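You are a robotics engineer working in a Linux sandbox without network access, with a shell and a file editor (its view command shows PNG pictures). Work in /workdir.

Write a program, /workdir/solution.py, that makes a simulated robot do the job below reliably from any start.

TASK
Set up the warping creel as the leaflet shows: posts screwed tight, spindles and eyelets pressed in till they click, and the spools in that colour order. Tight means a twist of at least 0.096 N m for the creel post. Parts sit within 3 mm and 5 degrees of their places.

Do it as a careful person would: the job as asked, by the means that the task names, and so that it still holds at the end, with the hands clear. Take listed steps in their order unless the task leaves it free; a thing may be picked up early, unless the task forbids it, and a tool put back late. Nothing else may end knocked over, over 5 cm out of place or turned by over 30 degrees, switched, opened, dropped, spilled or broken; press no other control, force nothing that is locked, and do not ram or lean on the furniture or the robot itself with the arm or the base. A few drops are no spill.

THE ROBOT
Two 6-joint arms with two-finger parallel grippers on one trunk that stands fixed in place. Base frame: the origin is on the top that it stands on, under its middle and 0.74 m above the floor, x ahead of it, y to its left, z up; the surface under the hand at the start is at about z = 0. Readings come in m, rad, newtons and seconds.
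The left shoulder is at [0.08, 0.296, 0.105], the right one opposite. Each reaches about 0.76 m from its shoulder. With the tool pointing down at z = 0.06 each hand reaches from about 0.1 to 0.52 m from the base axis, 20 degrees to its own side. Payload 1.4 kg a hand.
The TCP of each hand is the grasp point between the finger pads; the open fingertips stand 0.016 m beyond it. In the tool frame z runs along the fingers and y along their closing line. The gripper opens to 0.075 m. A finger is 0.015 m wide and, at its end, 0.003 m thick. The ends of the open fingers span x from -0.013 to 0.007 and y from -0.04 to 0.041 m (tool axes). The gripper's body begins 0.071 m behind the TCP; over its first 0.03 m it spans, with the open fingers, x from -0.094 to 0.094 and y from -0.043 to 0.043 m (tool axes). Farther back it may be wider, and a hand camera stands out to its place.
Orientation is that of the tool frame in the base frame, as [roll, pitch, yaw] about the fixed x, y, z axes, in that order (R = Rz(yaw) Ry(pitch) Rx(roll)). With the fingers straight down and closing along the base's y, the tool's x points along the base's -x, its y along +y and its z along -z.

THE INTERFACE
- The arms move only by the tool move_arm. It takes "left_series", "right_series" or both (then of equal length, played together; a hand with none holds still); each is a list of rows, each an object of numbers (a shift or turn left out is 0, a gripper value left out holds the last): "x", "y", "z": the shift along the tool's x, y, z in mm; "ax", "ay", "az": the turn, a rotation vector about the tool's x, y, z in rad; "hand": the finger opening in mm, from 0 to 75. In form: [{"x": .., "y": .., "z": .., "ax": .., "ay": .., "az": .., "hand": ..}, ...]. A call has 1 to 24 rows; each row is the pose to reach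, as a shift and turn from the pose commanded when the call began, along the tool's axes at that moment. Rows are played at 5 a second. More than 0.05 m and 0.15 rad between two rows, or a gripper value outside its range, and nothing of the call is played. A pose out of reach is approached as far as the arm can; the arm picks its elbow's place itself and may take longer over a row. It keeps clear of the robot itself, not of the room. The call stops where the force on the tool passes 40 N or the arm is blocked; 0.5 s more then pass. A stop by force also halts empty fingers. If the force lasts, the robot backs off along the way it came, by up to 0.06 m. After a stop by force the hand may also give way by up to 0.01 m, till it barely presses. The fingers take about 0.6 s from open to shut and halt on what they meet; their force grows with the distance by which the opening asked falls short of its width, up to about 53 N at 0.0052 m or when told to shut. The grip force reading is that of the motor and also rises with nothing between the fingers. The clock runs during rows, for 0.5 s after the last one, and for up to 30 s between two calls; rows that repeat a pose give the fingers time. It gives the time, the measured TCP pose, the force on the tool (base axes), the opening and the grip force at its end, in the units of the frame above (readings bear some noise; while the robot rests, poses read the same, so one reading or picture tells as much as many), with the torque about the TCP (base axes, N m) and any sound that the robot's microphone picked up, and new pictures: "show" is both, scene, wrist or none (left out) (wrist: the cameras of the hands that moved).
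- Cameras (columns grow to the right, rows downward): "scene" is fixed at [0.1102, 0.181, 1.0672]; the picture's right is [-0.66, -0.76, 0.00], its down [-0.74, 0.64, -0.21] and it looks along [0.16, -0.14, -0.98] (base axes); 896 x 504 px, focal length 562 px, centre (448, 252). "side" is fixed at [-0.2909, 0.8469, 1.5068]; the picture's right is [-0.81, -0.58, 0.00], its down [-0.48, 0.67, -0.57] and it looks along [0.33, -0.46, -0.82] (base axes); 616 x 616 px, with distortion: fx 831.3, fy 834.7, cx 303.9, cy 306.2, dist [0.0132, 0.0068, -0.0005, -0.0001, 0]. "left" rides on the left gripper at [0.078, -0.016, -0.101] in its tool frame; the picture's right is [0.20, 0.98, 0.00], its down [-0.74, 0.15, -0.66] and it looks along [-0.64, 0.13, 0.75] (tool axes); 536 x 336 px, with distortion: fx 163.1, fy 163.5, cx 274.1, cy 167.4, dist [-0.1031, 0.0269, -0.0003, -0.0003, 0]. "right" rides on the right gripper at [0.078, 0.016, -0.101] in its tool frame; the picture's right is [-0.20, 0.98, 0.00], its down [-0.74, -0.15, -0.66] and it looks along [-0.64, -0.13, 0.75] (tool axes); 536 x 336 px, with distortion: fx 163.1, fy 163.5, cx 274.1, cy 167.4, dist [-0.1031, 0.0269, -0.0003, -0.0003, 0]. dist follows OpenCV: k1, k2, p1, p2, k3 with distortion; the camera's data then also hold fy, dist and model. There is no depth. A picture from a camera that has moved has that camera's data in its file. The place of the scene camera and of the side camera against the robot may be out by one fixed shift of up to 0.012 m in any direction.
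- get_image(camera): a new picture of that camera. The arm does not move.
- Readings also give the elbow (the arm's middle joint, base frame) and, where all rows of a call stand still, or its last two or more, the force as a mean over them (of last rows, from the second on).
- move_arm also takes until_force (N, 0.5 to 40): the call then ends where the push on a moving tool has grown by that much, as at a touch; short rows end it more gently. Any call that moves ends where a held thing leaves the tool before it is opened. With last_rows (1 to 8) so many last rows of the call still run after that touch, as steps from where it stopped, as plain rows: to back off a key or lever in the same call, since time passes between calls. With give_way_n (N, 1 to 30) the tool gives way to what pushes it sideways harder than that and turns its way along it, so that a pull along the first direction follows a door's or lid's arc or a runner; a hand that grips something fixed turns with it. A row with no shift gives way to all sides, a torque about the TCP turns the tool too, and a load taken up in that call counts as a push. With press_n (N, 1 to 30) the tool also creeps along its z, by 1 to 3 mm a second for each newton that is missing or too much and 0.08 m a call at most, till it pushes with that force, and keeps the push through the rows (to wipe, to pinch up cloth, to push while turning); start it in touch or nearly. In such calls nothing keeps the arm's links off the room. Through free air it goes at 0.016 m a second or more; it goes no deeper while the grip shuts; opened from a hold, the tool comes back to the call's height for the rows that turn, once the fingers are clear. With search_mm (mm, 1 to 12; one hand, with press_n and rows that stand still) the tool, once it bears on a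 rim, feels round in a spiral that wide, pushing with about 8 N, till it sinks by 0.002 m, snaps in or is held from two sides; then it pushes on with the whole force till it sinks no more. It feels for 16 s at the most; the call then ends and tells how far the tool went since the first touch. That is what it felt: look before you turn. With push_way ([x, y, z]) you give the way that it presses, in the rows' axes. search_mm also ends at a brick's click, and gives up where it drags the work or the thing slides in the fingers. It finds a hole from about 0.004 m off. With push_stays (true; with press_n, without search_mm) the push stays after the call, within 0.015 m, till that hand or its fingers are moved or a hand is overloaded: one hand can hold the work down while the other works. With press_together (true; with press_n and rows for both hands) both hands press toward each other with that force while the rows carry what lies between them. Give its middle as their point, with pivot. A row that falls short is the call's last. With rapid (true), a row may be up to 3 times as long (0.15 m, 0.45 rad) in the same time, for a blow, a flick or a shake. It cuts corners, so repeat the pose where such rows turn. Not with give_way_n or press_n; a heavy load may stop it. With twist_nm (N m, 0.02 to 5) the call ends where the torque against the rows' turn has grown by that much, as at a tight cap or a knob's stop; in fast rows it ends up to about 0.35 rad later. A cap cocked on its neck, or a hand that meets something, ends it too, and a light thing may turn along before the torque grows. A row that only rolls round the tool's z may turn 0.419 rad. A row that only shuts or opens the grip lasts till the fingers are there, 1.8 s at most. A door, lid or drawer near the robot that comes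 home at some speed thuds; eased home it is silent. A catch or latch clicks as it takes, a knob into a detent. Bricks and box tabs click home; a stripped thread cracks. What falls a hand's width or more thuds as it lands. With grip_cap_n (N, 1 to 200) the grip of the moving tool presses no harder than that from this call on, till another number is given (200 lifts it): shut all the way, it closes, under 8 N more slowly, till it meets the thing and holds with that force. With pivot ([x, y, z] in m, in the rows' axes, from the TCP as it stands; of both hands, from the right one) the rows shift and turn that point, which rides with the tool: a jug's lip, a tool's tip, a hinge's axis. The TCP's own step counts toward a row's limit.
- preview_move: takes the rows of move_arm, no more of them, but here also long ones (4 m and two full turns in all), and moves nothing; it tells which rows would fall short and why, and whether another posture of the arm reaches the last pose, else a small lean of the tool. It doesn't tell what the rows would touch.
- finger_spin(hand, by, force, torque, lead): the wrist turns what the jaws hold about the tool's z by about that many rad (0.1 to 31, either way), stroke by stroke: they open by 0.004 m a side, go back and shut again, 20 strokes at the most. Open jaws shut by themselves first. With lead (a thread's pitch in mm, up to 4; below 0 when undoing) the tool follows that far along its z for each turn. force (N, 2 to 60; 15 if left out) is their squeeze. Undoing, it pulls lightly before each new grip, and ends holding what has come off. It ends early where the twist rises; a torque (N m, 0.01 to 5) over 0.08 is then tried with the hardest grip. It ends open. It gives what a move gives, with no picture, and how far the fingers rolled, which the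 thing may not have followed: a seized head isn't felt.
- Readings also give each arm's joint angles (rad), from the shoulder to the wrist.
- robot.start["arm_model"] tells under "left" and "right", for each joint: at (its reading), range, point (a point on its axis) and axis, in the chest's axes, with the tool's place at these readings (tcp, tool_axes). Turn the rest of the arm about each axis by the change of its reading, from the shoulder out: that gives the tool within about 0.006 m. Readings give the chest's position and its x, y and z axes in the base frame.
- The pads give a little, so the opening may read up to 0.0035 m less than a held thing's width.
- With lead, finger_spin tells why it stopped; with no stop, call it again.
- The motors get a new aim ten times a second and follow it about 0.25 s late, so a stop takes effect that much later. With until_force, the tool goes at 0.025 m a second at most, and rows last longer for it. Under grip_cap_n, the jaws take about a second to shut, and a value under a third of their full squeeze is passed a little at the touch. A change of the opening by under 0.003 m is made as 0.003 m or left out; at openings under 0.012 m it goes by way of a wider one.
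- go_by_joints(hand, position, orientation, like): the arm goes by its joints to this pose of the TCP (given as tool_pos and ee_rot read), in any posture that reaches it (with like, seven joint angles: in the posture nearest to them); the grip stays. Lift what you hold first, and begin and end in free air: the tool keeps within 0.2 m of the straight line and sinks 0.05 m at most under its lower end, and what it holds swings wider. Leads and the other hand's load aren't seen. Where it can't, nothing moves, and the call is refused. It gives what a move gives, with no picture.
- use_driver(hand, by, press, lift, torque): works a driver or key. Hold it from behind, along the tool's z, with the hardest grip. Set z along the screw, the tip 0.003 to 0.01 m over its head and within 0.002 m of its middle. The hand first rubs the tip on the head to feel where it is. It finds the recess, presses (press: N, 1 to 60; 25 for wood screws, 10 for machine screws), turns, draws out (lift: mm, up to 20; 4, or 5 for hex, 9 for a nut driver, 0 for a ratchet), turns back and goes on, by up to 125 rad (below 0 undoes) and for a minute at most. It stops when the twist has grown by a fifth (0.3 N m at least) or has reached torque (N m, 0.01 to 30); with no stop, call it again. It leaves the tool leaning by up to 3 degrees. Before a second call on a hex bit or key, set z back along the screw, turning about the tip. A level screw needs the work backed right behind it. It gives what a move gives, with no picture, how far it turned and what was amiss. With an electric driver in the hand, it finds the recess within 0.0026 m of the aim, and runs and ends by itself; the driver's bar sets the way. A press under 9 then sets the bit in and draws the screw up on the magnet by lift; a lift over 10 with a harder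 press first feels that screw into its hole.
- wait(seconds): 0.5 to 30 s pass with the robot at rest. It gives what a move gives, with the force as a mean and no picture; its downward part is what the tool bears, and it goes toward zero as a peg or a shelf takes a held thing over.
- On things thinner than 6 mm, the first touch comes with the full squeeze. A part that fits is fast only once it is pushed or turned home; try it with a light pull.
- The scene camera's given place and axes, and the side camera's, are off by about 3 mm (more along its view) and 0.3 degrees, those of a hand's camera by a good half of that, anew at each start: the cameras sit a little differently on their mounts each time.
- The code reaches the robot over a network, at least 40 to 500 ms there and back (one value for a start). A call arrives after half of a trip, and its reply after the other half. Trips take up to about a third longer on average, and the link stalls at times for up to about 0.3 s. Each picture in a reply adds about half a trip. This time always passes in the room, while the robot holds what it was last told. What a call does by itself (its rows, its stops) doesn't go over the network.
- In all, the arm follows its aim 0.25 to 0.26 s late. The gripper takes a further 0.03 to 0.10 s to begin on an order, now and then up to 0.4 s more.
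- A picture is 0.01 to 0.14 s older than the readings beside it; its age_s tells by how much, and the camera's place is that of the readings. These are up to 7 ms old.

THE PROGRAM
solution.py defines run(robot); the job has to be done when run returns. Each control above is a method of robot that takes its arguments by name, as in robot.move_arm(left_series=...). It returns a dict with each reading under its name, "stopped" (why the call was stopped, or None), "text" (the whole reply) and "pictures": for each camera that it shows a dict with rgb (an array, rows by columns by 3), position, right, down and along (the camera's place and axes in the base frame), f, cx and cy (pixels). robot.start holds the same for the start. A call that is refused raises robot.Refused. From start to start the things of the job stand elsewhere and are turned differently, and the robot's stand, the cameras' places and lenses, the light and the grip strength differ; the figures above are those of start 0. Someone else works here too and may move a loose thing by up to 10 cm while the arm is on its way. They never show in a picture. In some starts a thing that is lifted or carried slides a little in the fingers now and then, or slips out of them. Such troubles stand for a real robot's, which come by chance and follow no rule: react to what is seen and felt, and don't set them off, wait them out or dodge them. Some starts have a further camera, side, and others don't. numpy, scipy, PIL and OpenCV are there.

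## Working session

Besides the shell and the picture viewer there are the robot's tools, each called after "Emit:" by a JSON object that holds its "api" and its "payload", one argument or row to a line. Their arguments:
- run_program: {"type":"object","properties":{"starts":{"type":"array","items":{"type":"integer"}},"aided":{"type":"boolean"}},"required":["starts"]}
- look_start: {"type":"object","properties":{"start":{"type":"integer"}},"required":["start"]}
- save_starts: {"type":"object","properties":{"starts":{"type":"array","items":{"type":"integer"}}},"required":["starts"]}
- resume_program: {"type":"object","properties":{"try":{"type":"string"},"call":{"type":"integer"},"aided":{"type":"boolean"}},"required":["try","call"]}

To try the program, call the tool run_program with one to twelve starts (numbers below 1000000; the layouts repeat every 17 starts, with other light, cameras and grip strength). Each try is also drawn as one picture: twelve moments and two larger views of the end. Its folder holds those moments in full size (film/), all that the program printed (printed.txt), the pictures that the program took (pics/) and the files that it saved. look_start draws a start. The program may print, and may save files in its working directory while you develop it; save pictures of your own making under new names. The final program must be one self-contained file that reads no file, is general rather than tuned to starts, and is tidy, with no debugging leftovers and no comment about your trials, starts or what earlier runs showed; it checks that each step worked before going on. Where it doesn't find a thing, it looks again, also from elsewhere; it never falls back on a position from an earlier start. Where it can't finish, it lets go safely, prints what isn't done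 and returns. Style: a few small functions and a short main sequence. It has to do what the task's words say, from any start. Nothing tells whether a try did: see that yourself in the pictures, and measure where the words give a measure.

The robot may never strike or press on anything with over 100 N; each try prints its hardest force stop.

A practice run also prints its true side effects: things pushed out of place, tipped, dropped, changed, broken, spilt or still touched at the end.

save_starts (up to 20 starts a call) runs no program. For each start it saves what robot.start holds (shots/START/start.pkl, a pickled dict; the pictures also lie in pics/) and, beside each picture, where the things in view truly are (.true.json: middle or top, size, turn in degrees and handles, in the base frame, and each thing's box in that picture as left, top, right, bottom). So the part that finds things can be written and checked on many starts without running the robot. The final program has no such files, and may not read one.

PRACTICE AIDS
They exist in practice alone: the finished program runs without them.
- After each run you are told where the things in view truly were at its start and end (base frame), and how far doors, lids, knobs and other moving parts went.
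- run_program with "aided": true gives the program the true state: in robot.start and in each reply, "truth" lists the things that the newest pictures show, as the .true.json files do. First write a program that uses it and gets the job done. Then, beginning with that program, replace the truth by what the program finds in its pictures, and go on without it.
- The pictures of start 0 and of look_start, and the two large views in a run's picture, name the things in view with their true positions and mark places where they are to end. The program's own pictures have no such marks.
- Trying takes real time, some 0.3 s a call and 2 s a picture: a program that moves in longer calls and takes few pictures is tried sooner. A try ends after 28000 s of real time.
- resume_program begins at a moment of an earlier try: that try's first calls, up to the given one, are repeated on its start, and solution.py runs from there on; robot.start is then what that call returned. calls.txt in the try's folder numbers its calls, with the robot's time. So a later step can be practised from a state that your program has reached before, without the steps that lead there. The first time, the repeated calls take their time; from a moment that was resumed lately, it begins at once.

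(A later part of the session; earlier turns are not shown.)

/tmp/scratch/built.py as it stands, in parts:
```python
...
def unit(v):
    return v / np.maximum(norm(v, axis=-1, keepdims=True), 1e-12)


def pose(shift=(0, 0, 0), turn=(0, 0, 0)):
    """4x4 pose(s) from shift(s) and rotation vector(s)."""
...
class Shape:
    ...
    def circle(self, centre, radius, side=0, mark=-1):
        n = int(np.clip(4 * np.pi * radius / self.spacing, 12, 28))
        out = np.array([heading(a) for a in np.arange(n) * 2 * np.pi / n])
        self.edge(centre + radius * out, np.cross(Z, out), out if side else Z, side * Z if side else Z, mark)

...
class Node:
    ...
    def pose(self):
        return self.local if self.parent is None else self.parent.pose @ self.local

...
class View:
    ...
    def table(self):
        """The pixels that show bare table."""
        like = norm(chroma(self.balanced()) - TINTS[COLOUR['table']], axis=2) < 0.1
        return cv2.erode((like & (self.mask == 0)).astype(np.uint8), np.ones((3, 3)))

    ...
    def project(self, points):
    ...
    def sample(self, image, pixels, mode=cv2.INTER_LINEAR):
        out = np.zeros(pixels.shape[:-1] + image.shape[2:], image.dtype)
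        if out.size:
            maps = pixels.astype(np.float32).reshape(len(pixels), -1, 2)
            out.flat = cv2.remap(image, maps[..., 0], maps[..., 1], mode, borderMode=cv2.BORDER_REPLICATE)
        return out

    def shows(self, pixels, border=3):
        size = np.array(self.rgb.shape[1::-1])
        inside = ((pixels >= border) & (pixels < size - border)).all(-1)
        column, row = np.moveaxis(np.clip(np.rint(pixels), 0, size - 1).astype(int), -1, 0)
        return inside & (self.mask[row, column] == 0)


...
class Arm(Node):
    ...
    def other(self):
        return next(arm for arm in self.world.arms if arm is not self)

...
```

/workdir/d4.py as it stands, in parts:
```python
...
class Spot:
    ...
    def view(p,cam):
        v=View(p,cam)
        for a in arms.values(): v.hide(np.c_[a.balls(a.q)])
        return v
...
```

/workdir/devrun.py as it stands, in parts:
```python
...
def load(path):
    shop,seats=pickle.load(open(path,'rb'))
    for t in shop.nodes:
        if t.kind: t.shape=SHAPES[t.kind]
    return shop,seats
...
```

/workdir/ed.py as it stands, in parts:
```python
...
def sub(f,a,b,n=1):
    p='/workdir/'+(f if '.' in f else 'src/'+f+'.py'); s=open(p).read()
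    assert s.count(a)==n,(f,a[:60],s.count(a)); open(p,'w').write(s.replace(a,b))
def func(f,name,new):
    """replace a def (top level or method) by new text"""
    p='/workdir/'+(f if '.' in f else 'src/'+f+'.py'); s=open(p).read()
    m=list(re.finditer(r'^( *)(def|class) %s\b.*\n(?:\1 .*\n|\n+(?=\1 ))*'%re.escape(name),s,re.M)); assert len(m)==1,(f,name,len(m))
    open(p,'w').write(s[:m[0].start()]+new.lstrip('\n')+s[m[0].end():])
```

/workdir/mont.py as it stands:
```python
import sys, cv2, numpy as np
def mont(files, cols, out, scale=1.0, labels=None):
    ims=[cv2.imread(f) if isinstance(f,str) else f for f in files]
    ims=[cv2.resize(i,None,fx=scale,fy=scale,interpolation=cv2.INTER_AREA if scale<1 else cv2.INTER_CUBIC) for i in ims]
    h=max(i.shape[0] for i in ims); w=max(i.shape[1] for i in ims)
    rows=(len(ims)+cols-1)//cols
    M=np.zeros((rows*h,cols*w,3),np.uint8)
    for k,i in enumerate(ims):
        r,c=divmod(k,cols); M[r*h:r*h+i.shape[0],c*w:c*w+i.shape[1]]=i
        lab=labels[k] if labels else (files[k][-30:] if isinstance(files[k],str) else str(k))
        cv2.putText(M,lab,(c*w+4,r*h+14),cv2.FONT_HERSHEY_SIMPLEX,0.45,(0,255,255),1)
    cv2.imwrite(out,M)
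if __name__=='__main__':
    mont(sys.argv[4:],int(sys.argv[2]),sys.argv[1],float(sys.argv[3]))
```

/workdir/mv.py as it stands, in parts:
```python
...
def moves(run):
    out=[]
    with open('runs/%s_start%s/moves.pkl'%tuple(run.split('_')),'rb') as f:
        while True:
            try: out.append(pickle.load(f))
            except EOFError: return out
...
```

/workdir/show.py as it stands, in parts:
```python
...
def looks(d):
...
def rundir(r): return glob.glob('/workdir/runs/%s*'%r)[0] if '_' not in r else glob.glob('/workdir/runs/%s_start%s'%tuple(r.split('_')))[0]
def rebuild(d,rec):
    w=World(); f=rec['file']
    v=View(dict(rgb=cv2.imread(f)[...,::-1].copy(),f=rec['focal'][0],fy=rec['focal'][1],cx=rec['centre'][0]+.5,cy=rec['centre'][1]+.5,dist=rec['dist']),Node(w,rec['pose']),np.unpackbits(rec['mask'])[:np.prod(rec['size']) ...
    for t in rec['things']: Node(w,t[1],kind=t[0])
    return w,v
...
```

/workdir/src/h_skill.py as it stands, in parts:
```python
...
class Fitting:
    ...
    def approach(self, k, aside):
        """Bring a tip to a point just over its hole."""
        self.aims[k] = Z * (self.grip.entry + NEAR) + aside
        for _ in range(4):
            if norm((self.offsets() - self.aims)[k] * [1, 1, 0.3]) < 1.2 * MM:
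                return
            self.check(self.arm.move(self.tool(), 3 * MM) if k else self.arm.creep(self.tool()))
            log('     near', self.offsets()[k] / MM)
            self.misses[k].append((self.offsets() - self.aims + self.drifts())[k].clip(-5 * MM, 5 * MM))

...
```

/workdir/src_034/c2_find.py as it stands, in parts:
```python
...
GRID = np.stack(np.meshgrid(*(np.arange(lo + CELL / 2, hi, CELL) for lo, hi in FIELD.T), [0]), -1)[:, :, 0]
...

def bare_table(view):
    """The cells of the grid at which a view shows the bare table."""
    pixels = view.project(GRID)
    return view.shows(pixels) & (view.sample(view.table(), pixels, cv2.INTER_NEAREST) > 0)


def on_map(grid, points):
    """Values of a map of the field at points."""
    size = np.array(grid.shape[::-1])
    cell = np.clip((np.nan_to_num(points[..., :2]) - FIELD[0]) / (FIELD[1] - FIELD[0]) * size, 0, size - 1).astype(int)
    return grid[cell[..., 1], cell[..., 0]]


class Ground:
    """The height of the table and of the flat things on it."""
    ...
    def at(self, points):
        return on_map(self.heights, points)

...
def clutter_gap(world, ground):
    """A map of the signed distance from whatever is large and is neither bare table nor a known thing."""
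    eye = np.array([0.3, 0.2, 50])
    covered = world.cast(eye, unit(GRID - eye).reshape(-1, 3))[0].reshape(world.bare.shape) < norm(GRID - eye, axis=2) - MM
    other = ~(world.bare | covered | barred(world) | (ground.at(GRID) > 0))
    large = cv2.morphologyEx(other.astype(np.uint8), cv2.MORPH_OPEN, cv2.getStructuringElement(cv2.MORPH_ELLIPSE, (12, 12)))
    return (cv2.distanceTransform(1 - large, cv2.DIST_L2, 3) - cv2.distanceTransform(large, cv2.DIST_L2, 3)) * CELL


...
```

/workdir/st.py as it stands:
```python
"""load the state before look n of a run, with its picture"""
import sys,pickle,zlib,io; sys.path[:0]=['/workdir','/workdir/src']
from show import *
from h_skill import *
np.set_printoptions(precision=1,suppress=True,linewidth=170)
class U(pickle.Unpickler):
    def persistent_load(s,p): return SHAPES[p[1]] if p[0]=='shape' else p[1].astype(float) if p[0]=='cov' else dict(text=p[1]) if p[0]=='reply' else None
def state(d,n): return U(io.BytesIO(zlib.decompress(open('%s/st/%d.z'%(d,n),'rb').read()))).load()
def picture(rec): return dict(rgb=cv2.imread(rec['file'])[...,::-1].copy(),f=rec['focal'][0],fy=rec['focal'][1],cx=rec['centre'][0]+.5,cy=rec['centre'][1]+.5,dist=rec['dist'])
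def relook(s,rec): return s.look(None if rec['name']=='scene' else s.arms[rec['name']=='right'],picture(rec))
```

View /workdir/v/m.png

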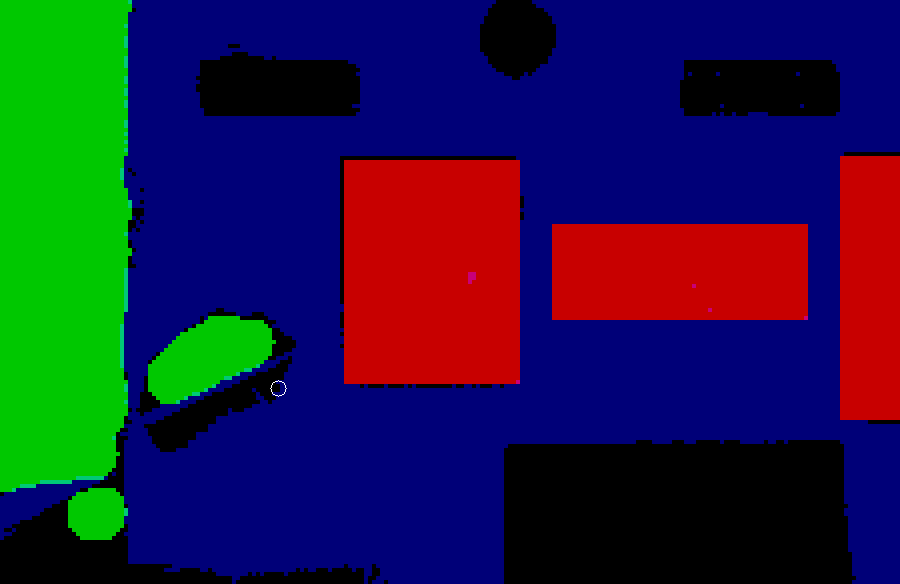

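```bash
cd /workdir; export OMP_NUM_THREADS=1; cat > t18.py <<'E'
from st import *
for d in sorted(glob.glob('/workdir/runs/034_start*')):
    L=looks(d); D={r['name']:r['dist'] for r in L}
    r=np.linspace(0,3.87,100)
    print(d[-7:],{k:(np.round(v*1000),round(float((r*(1+v[0]*r**2+v[1]*r**4+v[4]*r**6))[-1]),2)) for k,v in D.items()})
d=rundir('034_75'); L=looks(d)
from c2_find import *
for r in L:
    if r['fitted'] and r['n']<746:
        w,v=rebuild(d,r); b=bare_table(v)
        k=[bool(on_map(b,np.array([x,y,0]))) for x,y in((.415,-.31),(.43,-.35),(.445,-.39),(.44,-.375))]
        if any(k): print(r['n'],r['name'],k,v.project(np.array([.43,-.35,0])))
E
python t18.py
```

```text
start73 {'scene': (array([0., 0., 0., 0., 0.]), 3.87), 'right': (array([-103.,   27.,   -0.,   -0.,    0.]), 21.25), 'left': (array([-103.,   27.,   -0.,   -0.,    0.]), 21.25)}
start74 {'scene': (array([0., 0., 0., 0., 0.]), 3.87), 'right': (array([-103.,   27.,   -0.,   -0.,    0.]), 21.25), 'left': (array([-103.,   27.,   -0.,   -0.,    0.]), 21.25)}
start75 {'scene': (array([0., 0., 0., 0., 0.]), 3.87), 'right': (array([-103.,   27.,   -0.,   -0.,    0.]), 21.25), 'left': (array([-103.,   27.,   -0.,   -0.,    0.]), 21.25)}
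start76 {'scene': (array([0., 0., 0., 0., 0.]), 3.87), 'right': (array([-103.,   27.,   -0.,   -0.,    0.]), 21.25), 'left': (array([-103.,   27.,   -0.,   -0.,    0.]), 21.25)}
start77 {'scene': (array([0., 0., 0., 0., 0.]), 3.87), 'right': (array([-103.,   27.,   -0.,   -0.,    0.]), 21.25), 'left': (array([-103.,   27.,   -0.,   -0.,    0.]), 21.25)}
start78 {'scene': (array([0., 0., 0., 0., 0.]), 3.87), 'right': (array([-103.,   27.,   -0.,   -0.,    0.]), 21.25), 'left': (array([-103.,   27.,   -0.,   -0.,    0.]), 21.25)}
start79 {'scene': (array([0., 0., 0., 0., 0.]), 3.87), 'right': (array([-103.,   27.,   -0.,   -0.,    0.]), 21.25), 'left': (array([-103.,   27.,   -0.,   -0.,    0.]), 21.25)}
start80 {'scene': (array([0., 0., 0., 0., 0.]), 3.87), 'right': (array([-103.,   27.,   -0.,   -0.,    0.]), 21.25), 'left': (array([-103.,   27.,   -0.,   -0.,    0.]), 21.25)}
start82 {'scene': (array([0., 0., 0., 0., 0.]), 3.87), 'right': (array([-103.,   27.,   -0.,   -0.,    0.]), 21.25), 'left': (array([-103.,   27.,   -0.,   -0.,    0.]), 21.25)}
start83 {'scene': (array([0., 0., 0., 0., 0.]), 3.87), 'right': (array([-103.,   27.,   -0.,   -0.,    0.]), 21.25), 'left': (array([-103.,   27.,   -0.,   -0.,    0.]), 21.25)}
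475 left [False, False, True, True] [150.7  73.8]
```

```bash
cd /workdir; export OMP_NUM_THREADS=1; python show.py 034_75 475 -c 1 -k 2; python - <<'E'
from st import *
d=rundir('034_75'); r=[r for r in looks(d) if r['n']==475][0]; w,v=rebuild(d,r); print(v.pose)
im=cv2.imread('v/m.png'); t=cv2.resize(v.table()*255,None,fx=2,fy=2); 
for x,y in((.415,-.31),(.43,-.35),(.445,-.39),(.44,-.375)): cv2.circle(im,tuple((2*v.project(np.array([x,y,0]))).astype(int)),3,(0,0,255))
cv2.imwrite('v/m.png',im)
E
```

```text
475 left True bas:31/74 spo:4/14 lab:8/15 pos:14/38 red:8/14 yel:10/36 whi:7/23 spi:26/72 spi:12/41 spi:20/69
[[ 0.4 -0.2  0.9  0.2]
 [ 0.9  0.3 -0.4  0.2]
 [-0.2  0.9  0.3  0.1]
 [ 0.   0.   0.   1. ]]
```

View /workdir/v/m.png

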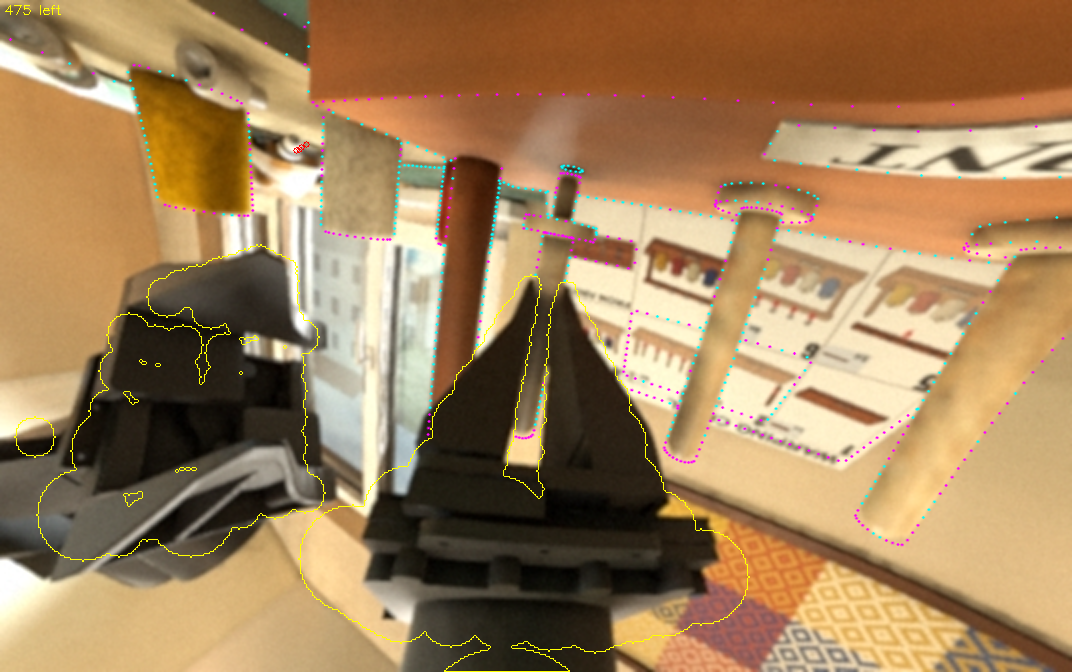

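```bash
cd /workdir; export OMP_NUM_THREADS=1; python - <<'E'
from ed import *
func('c2_find','bare_table','''
def bare_table(view):
    """The cells of the grid at which a view, from steeply enough above, shows the bare table."""
    pixels, steep = view.project(GRID), unit(view.pose[:3, 3] - GRID)[..., 2] > 0.5
    return steep & view.shows(pixels) & (view.sample(view.table(), pixels, cv2.INTER_NEAREST) > 0)
''')
sub('c2_find',"""    large = cv2.morphologyEx(other.astype(np.uint8), cv2.MORPH_OPEN, cv2.getStructuringElement(cv2.MORPH_ELLIPSE, (12, 12)))
""","""    large, stout = (cv2.morphologyEx(other.astype(np.uint8), cv2.MORPH_OPEN, cv2.getStructuringElement(cv2.MORPH_ELLIPSE, (n, n)))
                    for n in (13, 3))
    for _ in range(6):
        large = cv2.dilate(large, np.ones((3, 3))) & stout
""")
E
cat > t19.py <<'E'
from st import *
from c2_find import *
ims=[]
for run in sys.argv[1:]:
  d=rundir(run); L=looks(d); 
  for lim in (45,700):
    n=[r['n'] for r in L if r['n']<lim][-1]; s=state(d,n); old=s.clutter.copy(); s.bare=s.bare&False
    for r in L:
        if r['fitted'] and r['n']<=n and (r['n']<60 or r['n']%4==0): s.bare|=bare_table(rebuild(d,r)[1])
    g=Ground(s); c=clutter_gap(s,g)
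    im=np.dstack([s.bare*120+(old<0)*100,(c<0)*200,(g.at(GRID)>0)*200]).astype(np.uint8); ims.append(cv2.resize(im,None,fx=2,fy=2,interpolation=cv2.INTER_NEAREST).transpose(1,0,2).copy())
mont(ims,2,'v/m.png',labels=[r for r in sys.argv[1:] for _ in 'ab'])
E
python t19.py 034_75 034_80 034_76 034_73
```

```text
(no output)
```

View /workdir/v/m.png

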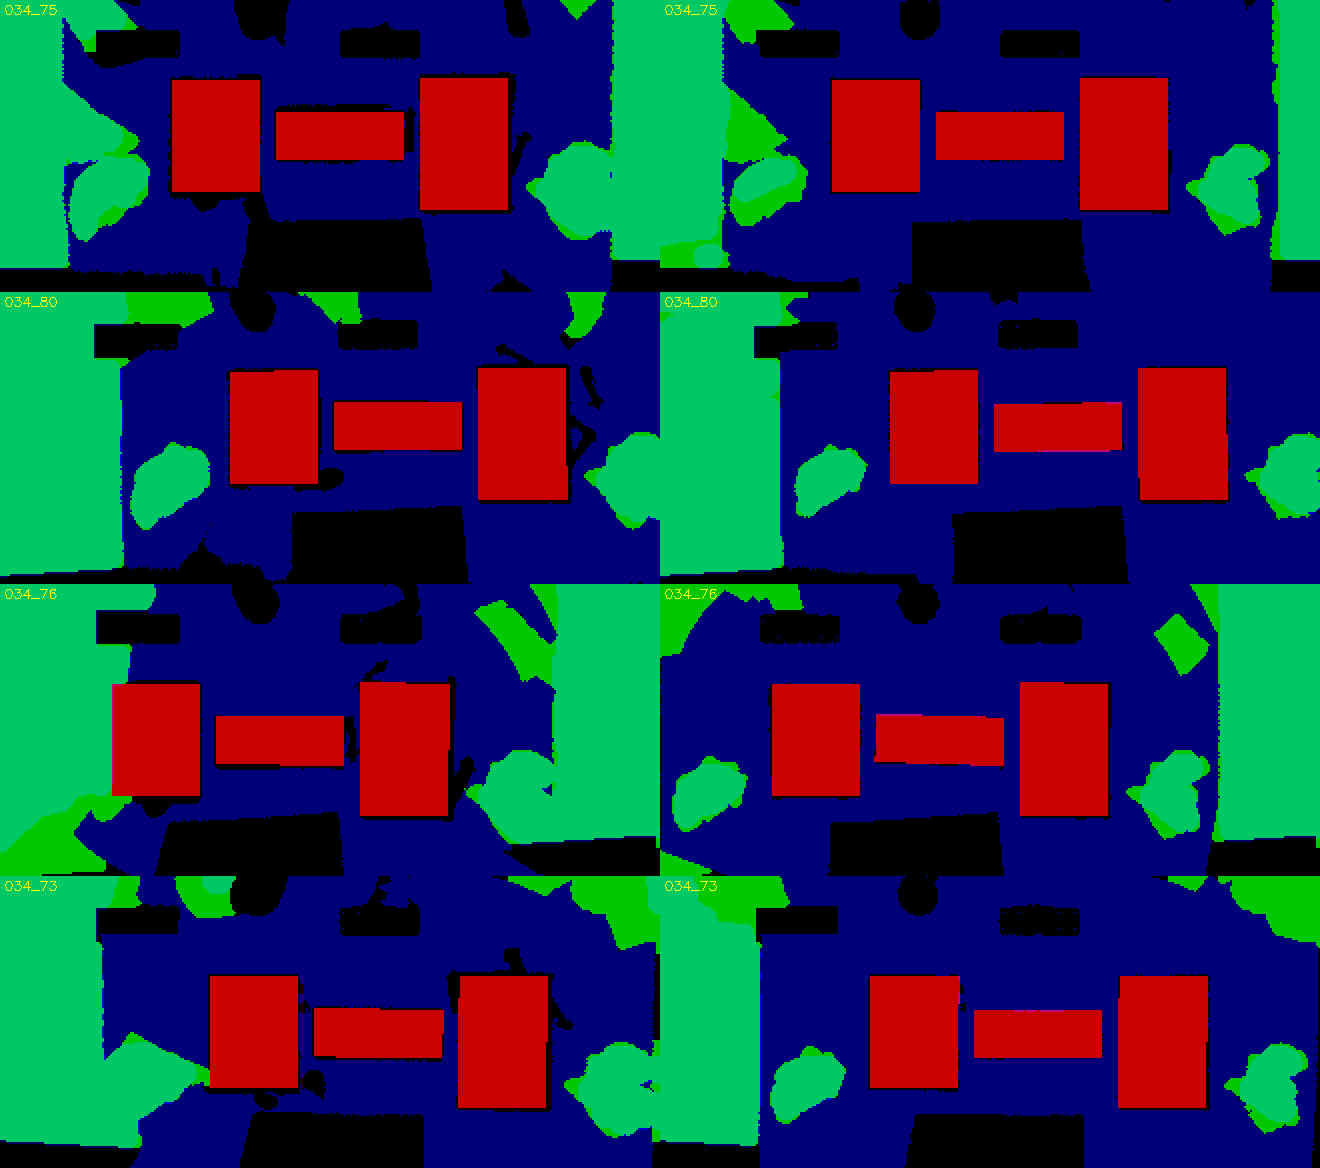

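```bash
cd /workdir; export OMP_NUM_THREADS=1; sed -i 's/unit(view.pose\[:3, 3\] - GRID)\[..., 2\] > 0.5/unit(view.pose[:3, 3] - GRID)[..., 2] > 0.35/' src/c2_find.py; cat > t19.py <<'E'
from st import *
from c2_find import *
for d in sorted(glob.glob('/workdir/runs/034_start*')+glob.glob('/workdir/runs/027_start*')):
    L=looks(d); n=[r['n'] for r in L if r['n']<45][-1]; s=state(d,n); old=getattr(s,'clutter',None); s.bare=s.bare&False; T={}
    for r in L:
        if r['fitted'] and r['n']<=n: s.bare|=bare_table(rebuild(d,r)[1])
        if r['n']<=n:
            for t in r['truth'] or []:
                if any(k in t['name'] for k in('creel spindle','eyelet','warp spool')): T[tuple(np.round(t['centre'],3))]=t
    c=clutter_gap(s,Ground(s))
    print(d[-11:],[(t['name'][-7:],round(1000*on_map(c,np.array(p))),old is not None and round(1000*on_map(old,np.array(p)))) for p,t in T.items() if on_map(c,np.array(p))<.07])
E
python t19.py
```

```text
027_start60 [('p spool', 33, False), (' eyelet', 67, False)]
027_start61 []
027_start62 [('p spool', 33, False)]
027_start63 [('spindle', 53, False)]
027_start64 []
027_start65 []
027_start66 [('spindle', 42, False)]
027_start67 []
027_start68 []
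027_start69 []
034_start73 []
034_start74 []
034_start75 []
034_start76 [('p spool', 62, 57), ('spindle', 44, 74), (' eyelet', 10, 5)]
034_start77 []
034_start78 []
034_start79 []
034_start80 [('spindle', 53, 76)]
034_start82 []
034_start83 [('spindle', -5, 28), ('spindle', 46, 70)]
```

```bash
cd /workdir; export OMP_NUM_THREADS=1; sed -i 's/for n in (13, 3))/for n in (13, 7))/; s/    for _ in range(6):\n        large/XX/' src/c2_find.py; python - <<'E'
from ed import *
sub('c2_find',"for _ in range(6):\n        large","for _ in range(4):\n        large")
E
python t19.py | grep -v '\[\]'; python - <<'E'
from st import *
from c2_find import *
d=rundir('034_75'); L=looks(d); s=state(d,703); s.bare=s.bare&False
for r in L:
    if r['fitted'] and r['n']<=703: s.bare|=bare_table(rebuild(d,r)[1])
print(on_map(clutter_gap(s,Ground(s)),np.array([[.436,-.302,0],[.438,-.307,0]])))
E
```

```text
027_start60 [('p spool', 42, False), (' eyelet', 69, False)]
027_start62 [('p spool', 42, False)]
027_start63 [('spindle', 55, False)]
027_start66 [('spindle', 49, False)]
034_start76 [('p spool', 62, 57), ('spindle', 53, 74), (' eyelet', 10, 5)]
034_start80 [('spindle', 55, 76)]
034_start83 [('spindle', 10, 28), ('spindle', 53, 70)]
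[ 0. -0.]
```

```bash
cd /workdir; export OMP_NUM_THREADS=1; grep -E "locate spindle|  spindle " runs/034_start83/log.txt | cut -c1-120; python - <<'E'
from st import *
from c2_find import *
d=rundir('034_83'); L=looks(d); bare=None; ims=[]
for r in L:
    if r['fitted'] and r['n']<=460:
        b=bare_table(rebuild(d,r)[1]); bare=b if bare is None else bare|b
    if r['n'] and (r['n']//60!=prev//60) and r['n']<460:
        s=state(d,r['n']); s.bare=bare; c=clutter_gap(s,Ground(s)); print(r['n'],1000*on_map(c,np.array([[.387,.782,0]])),1000*on_map(s.clutter,np.array([[.387,.782,0]])))
    prev=r['n']
E
python show.py 034_83 0-30 -z 387,782,10 -w 60 -k 2.5 -c 5
```

```text
   5    9    locate spindle board [316.6 660.3   0. ] [0. 0. 1.] 67 0.81
  17   46    locate spindle [205.4 800.1  14. ] [ 0.9 -0.4  0. ] 66 0.61
  17   46    locate spindle [430.2 768.   26.6] [-0.9  0.4 -0.2] 65 0.62
  17   46    locate spindle [444.8 663.2  22.4] [-0.5 -0.8 -0.1] 37 0.45
  17   46    locate spindle [115.1 630.5  13.9] [-0.2 -1.   0.1] 31 0.35
 249  642    locate spindle [202.9 800.8  14.7] [ 0.9 -0.4  0. ] 53 0.76
 249  642   spindle [238.2 784.4  16.1] left merit 11.0 [  10.8    0.    75.    -0.  -100.    -0. ] 
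 315  756    locate spindle [425.5 755.8  24.4] [-0.8  0.5 -0.2] 46 0.66
 315  756   spindle [394.1 776.1  16.3] left merit 8.3 [   7.7    0.    29.1   -0.  -125.    -0. ] 
 366  854    locate spindle [449.4 666.7  22.3] [-0.6 -0.8 -0.1] 41 0.52
 366  854    locate spindle [235.9 564.9  22.7] [ 1.   0.  -0.1] 13 0.43
 366  854   spindle [427.3 636.1  19.1] left merit 14.1 [   8.5    0.    43.3   -0.  -120.    -0. ] 
 410  939    locate spindle [ 95.3 548.4  14.4] [ 0.2  1.  -0.1] 20 0.72
 414  948    locate spindle [ 94.8 547.8  14.4] [ 0.3  1.  -0.1] 59 0.83
 414  948   spindle [104.4 583.4  10.8] left merit 12.0 [-11.8   0.   69.    0.  100.    0. ] 
68 [54.8] [69.7]
124 [54.8] [76.6]
187 [54.8] [76.6]
243 [54.8] [76.6]
301 [54.8] [76.6]
362 [54.8] [76.6]
421 [54.8] [76.6]Traceback (most recent call last):
  File "/workdir/show.py", line 38, in <module>
    ims.append(overlay(v,w,k,crop=crop))
               ~~~~~~~^^^^^^^^^^^^^^^^^
  File "/workdir/vis.py", line 8, in overlay
    e=Edges(world,view,things or [t for t in world.things if len(t.shape.edges)])
  File "/workdir/src/c_track.py", line 267, in __init__
    rows, owner = np.vstack(rows), np.array(owner, int)
                  ~~~~~~~~~^^^^^^
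    return _nx.concatenate(arrs, 0, dtype=dtype, casting=casting)
           ~~~~~~~~~~~~~~~^^^^^^^^^^^^^^^^^^^^^^^^^^^^^^^^^^^^^^^
ValueError: need at least one array to concatenate
```

```bash
cd /workdir; export OMP_NUM_THREADS=1; cat mv.py | head -20; python - <<'E'
from st import *
d=rundir('034_75')
with open(d+'/moves.pkl','rb') as f:
    while True:
        try: m=pickle.load(f)
        except EOFError: break
        if 758<=m['n']<=768: print(m['n'],m['side'],m['ok'],m['q0']/DEG,m['q']/DEG,m['aims'][-1]/DEG,m['force'],m['who'][-3:])
E
```

```text
import sys,pickle,glob; sys.path[:0]=['/workdir/src']
from d_arm import *
np.set_printoptions(precision=2,suppress=True,linewidth=170)
def moves(run):
    out=[]
    with open('runs/%s_start%s/moves.pkl'%tuple(run.split('_')),'rb') as f:
        while True:
            try: out.append(pickle.load(f))
            except EOFError: return out
if __name__=='__main__':
  for run in sys.argv[1:]:
    M=moves(run)
    for side in SHOULDER:
        R=[m for m in M if m['side']==side and m['ok'] and 'travel' in m['who'] and len(m['aims'])>5 and len(m['aims'])<24 and m['held']!='rail']
        if len(R)<15: continue
        print(run,side,len(R),'final lag',(R[-1]['lag']/DEG).T.round(2).tolist())
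        Q=np.array([m['q'] for m in R]); S=np.array([m['aims'][-1]-m['q'] for m in R])/DEG; W=np.array([m['way'] for m in R]); G=weight_moments(link_frames(Q,side))
        mv=np.array([m['aims'][-1]-m['aims'][-6] for m in R])/DEG
        for j in range(6):
            k=(np.abs(mv[:,j])>1.5)&(np.abs(W[:,j])>.99); o=' j%d n%d'%(j+1,k.sum())
758 right True [ 32.5   4.6  17.6  67.3 -10.8   6.3] [ 32.6   4.5  17.9  67.2 -10.9   6.3] [ 32.8   3.6  18.5  66.6 -11.2   6. ] [3.8 1.2 1.2] ['reach_for', 'set_opening', 'grip']
759 right True [ 32.6   4.5  17.9  67.2 -10.9   6.3] [ 20.6  -4.3  37.7  64.3 -14.9  91.1] [ 20.5  -5.   38.5  63.7 -15.2  91.6] [3.3 1.5 1.3] ['play', 'steer', '<genexpr>']
761 right True [ 20.6  -4.3  37.7  64.3 -14.9  91.1] [ 21.3  -1.6  43.1  55.9 -14.6  91.9] [ 21.6  -1.   44.1  54.9 -14.2  92.1] [-0.4 -0.7  3.9] ['play', 'steer', '<genexpr>']
762 right False [ 21.3  -1.6  43.1  55.9 -14.6  91.9] [ 16.3 -18.5  18.4 -30.8  -1.4 107.2] [ 21.6  -1.   44.1  54.9 -14.2  92.1] [ 7.  -0.4  3.4] ['bring', 'take', 'grip']
764 right True [ 16.5 -19.2  18.2 -31.5  -1.4 106.8] [ 16.6 -16.8  11.7 -25.5  -1.4 107.2] [ 16.6 -16.5  11.  -24.9  -1.2 107.6] [-3.2 -0.4 -3.7] ['play', 'steer', '<genexpr>']
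765 right True [ 16.6 -16.8  11.7 -25.5  -1.4 107.2] [ 16.6 -16.8  11.7 -25.5  -1.4 107.3] [ 16.6 -16.5  11.  -24.9  -1.2 107.6] [-2.7 -0.8 -4. ] ['recover', 'free_hands', 'grip']
766 right True [ 16.6 -16.8  11.7 -25.5  -1.4 107.3] [ 16.5 -13.7   1.5 -18.3  -1.5 107.3] [ 16.5 -13.4   0.6 -17.3  -1.4 107.7] [-2.2 -0.6 -4.9] ['play', 'steer', '<genexpr>']
767 right True [ 16.5 -13.7   1.5 -18.3  -1.5 107.3] [12.4  4.3 17.7 71.2 -6.1 12.5] [12.5  4.8 18.2 71.4 -6.4 12.3] [0.8 1.  1.1] ['play', 'steer', '<genexpr>']
768 right True [12.4  4.3 17.7 71.2 -6.1 12.5] [12.4  4.3 17.7 71.2 -6.1 12.5] [12.5  4.8 18.2 71.4 -6.4 12.3] [0.2 0.7 1.4] ['play', 'steer', '<genexpr>']
```

View /workdir/runs/034_start75/film.png

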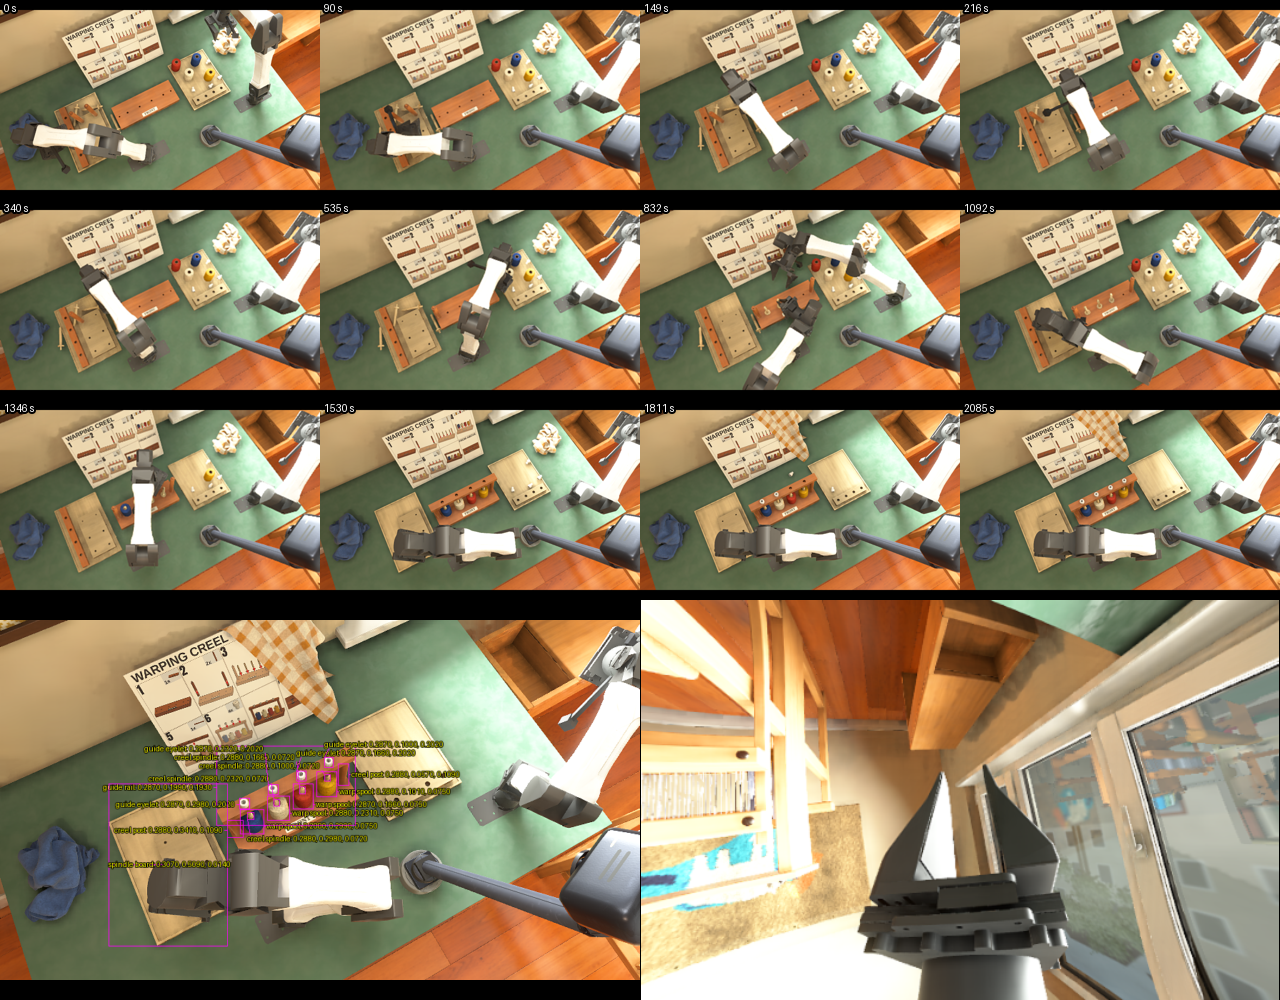

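```bash
cd /workdir; export OMP_NUM_THREADS=1; python show.py 034_80 884-895 -z 104,152,9 -w 40 -k 4 -c 5; cp v/m.png v/m1.png; python show.py 034_80 896-903 -z held -w 40 -k 4 -c 5 -r 1; cp v/m.png v/m2.png;  python show.py 034_80 946-972 -z 290,250,209 -w 40 -k 4 -c 5 -r 1; cp v/m.png v/m3.png; python mont.py v/m.png 1 1 v/m1.png v/m2.png v/m3.png; python - <<'E'
from st import *
d=rundir('034_80')
for r in looks(d):
    if 860<r['n']<990 and r['truth']:
        print(r['n'],[(np.round(np.array(t['centre'])*1000),t.get('tilt'),t.get('turn',t.get('yaw'))) for t in r['truth'] if 'guide eyelet' in t['name'] and abs(t['centre'][1]-.25)<.02 or 'guide eyelet' in t['name'] and t['centre'][2]<.19])
E
```

```text
885 left True spo:101/143 eye:12/21
887 left True spo:96/162 eye:12/19
890 left True spo:97/162 eye:13/19
893 left True spo:96/161 eye:13/19
897 left True spo:89/153 eye:7/18
902 left True spi:9/11 rai:68/97 pos:16/29 pos:10/20 blu:7/26 red:0/3 whi:12/28 spi:6/16 spi:6/17 spi:8/17 eye:9/13 eye:10/14 eye:10/15 eye:6/13
903 right True bas:3/5 spi:19/31 rai:17/35 pos:2/5 pos:7/13 blu:5/11 red:0/6 whi:5/10 spi:1/3 spi:1/4 spi:3/7 eye:1/4 eye:1/3 eye:3/8 eye:3/7
947 left True spi:1/6 rai:41/82 pos:16/34 pos:16/37 blu:9/25 red:9/30 yel:0/5 whi:16/32 spi:5/15 spi:6/15 spi:6/17 spi:7/20 eye:3/6 eye:3/6 eye:2/7 eye:3/11
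949 right True bas:4/7 spi:18/32 rai:15/28 pos:2/5 pos:10/14 blu:6/11 red:1/7 whi:5/10 spi:1/3 spi:2/4 spi:3/6 eye:1/4 eye:1/3 eye:2/6 eye:1/10
954 left True bas:27/39 spi:23/34 spo:29/45 lab:20/24 rai:83/118 pos:18/22 pos:9/15 blu:10/31 red:5/27 yel:8/26 whi:13/29 spi:3/10 spi:4/12 spi:4/11 spi:3/11 eye:9/18 eye:8/15 eye:7/14 eye:3/14
956 left True bas:27/39 spi:20/30 spo:31/45 lab:22/26 rai:84/119 pos:17/22 pos:10/16 blu:10/32 red:6/28 yel:8/27 whi:13/29 spi:3/10 spi:4/12 spi:4/11 spi:3/11 eye:9/20 eye:8/15 eye:7/15 eye:3/12
967 left True bas:27/40 spi:20/30 spo:32/44 lab:20/23 rai:83/117 pos:17/22 pos:9/15 blu:10/32 red:5/27 yel:8/26 whi:13/29 spi:3/10 spi:5/12 spi:4/11 spi:4/11 eye:10/19 eye:8/15 eye:7/15 eye:2/15
969 left True bas:46/81 spi:19/28 spo:24/34 lab:20/26 rai:89/122 pos:18/22 pos:8/14 blu:10/31 red:5/26 yel:8/25 whi:12/28 spi:3/10 spi:4/12 spi:3/11 spi:4/11 eye:9/19 eye:8/15 eye:8/14 eye:3/14
971 left True bas:45/81 spi:19/29 spo:25/35 lab:19/26 rai:87/125 pos:18/23 pos:9/15 blu:10/32 red:5/26 yel:7/26 whi:12/29 spi:4/10 spi:4/12 spi:4/11 spi:3/11 eye:9/19 eye:7/15 eye:8/15 eye:2/13
863 [(array([105., 160.,   9.]), 90, -90.0)]
867 [(array([105., 160.,   9.]), 90, -90.0)]
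869 [(array([105., 160.,   9.]), 90, -90.0)]
873 [(array([105., 160.,   9.]), 90, -90.0)]
876 [(array([105., 160.,   9.]), 90, -90.0)]
879 [(array([105., 159.,   9.]), 90, -91.0)]
883 [(array([104., 159.,   9.]), 90, -91.0)]
885 [(array([104., 159.,   9.]), 90, -91.0)]
887 [(array([104., 159.,   9.]), 90, -91.0)]
890 [(array([104., 159.,   9.]), 90, -91.0)]
893 [(array([104., 159.,   9.]), 90, -91.0)]
897 [(array([105., 155.,  34.]), 90, -95.0)]
902 [(array([287., 250., 238.]), 2, 156.0)]
903 [(array([287., 250., 238.]), 2, 156.0)]
947 [(array([290., 248., 211.]), 78, 118.0)]
949 [(array([290., 248., 211.]), 78, 118.0)]
954 [(array([290., 248., 211.]), 78, 118.0)]
956 [(array([290., 248., 211.]), 78, 118.0)]
967 [(array([290., 251., 211.]), 79, 113.0)]
969 [(array([290., 251., 211.]), 79, 113.0)]
971 [(array([290., 251., 211.]), 79, 113.0)]
982 [(array([284., 250., 210.]), 85, -89.0)]
984 [(array([284., 250., 210.]), 85, -89.0)]
986 [(array([284., 250., 210.]), 85, -89.0)]
```

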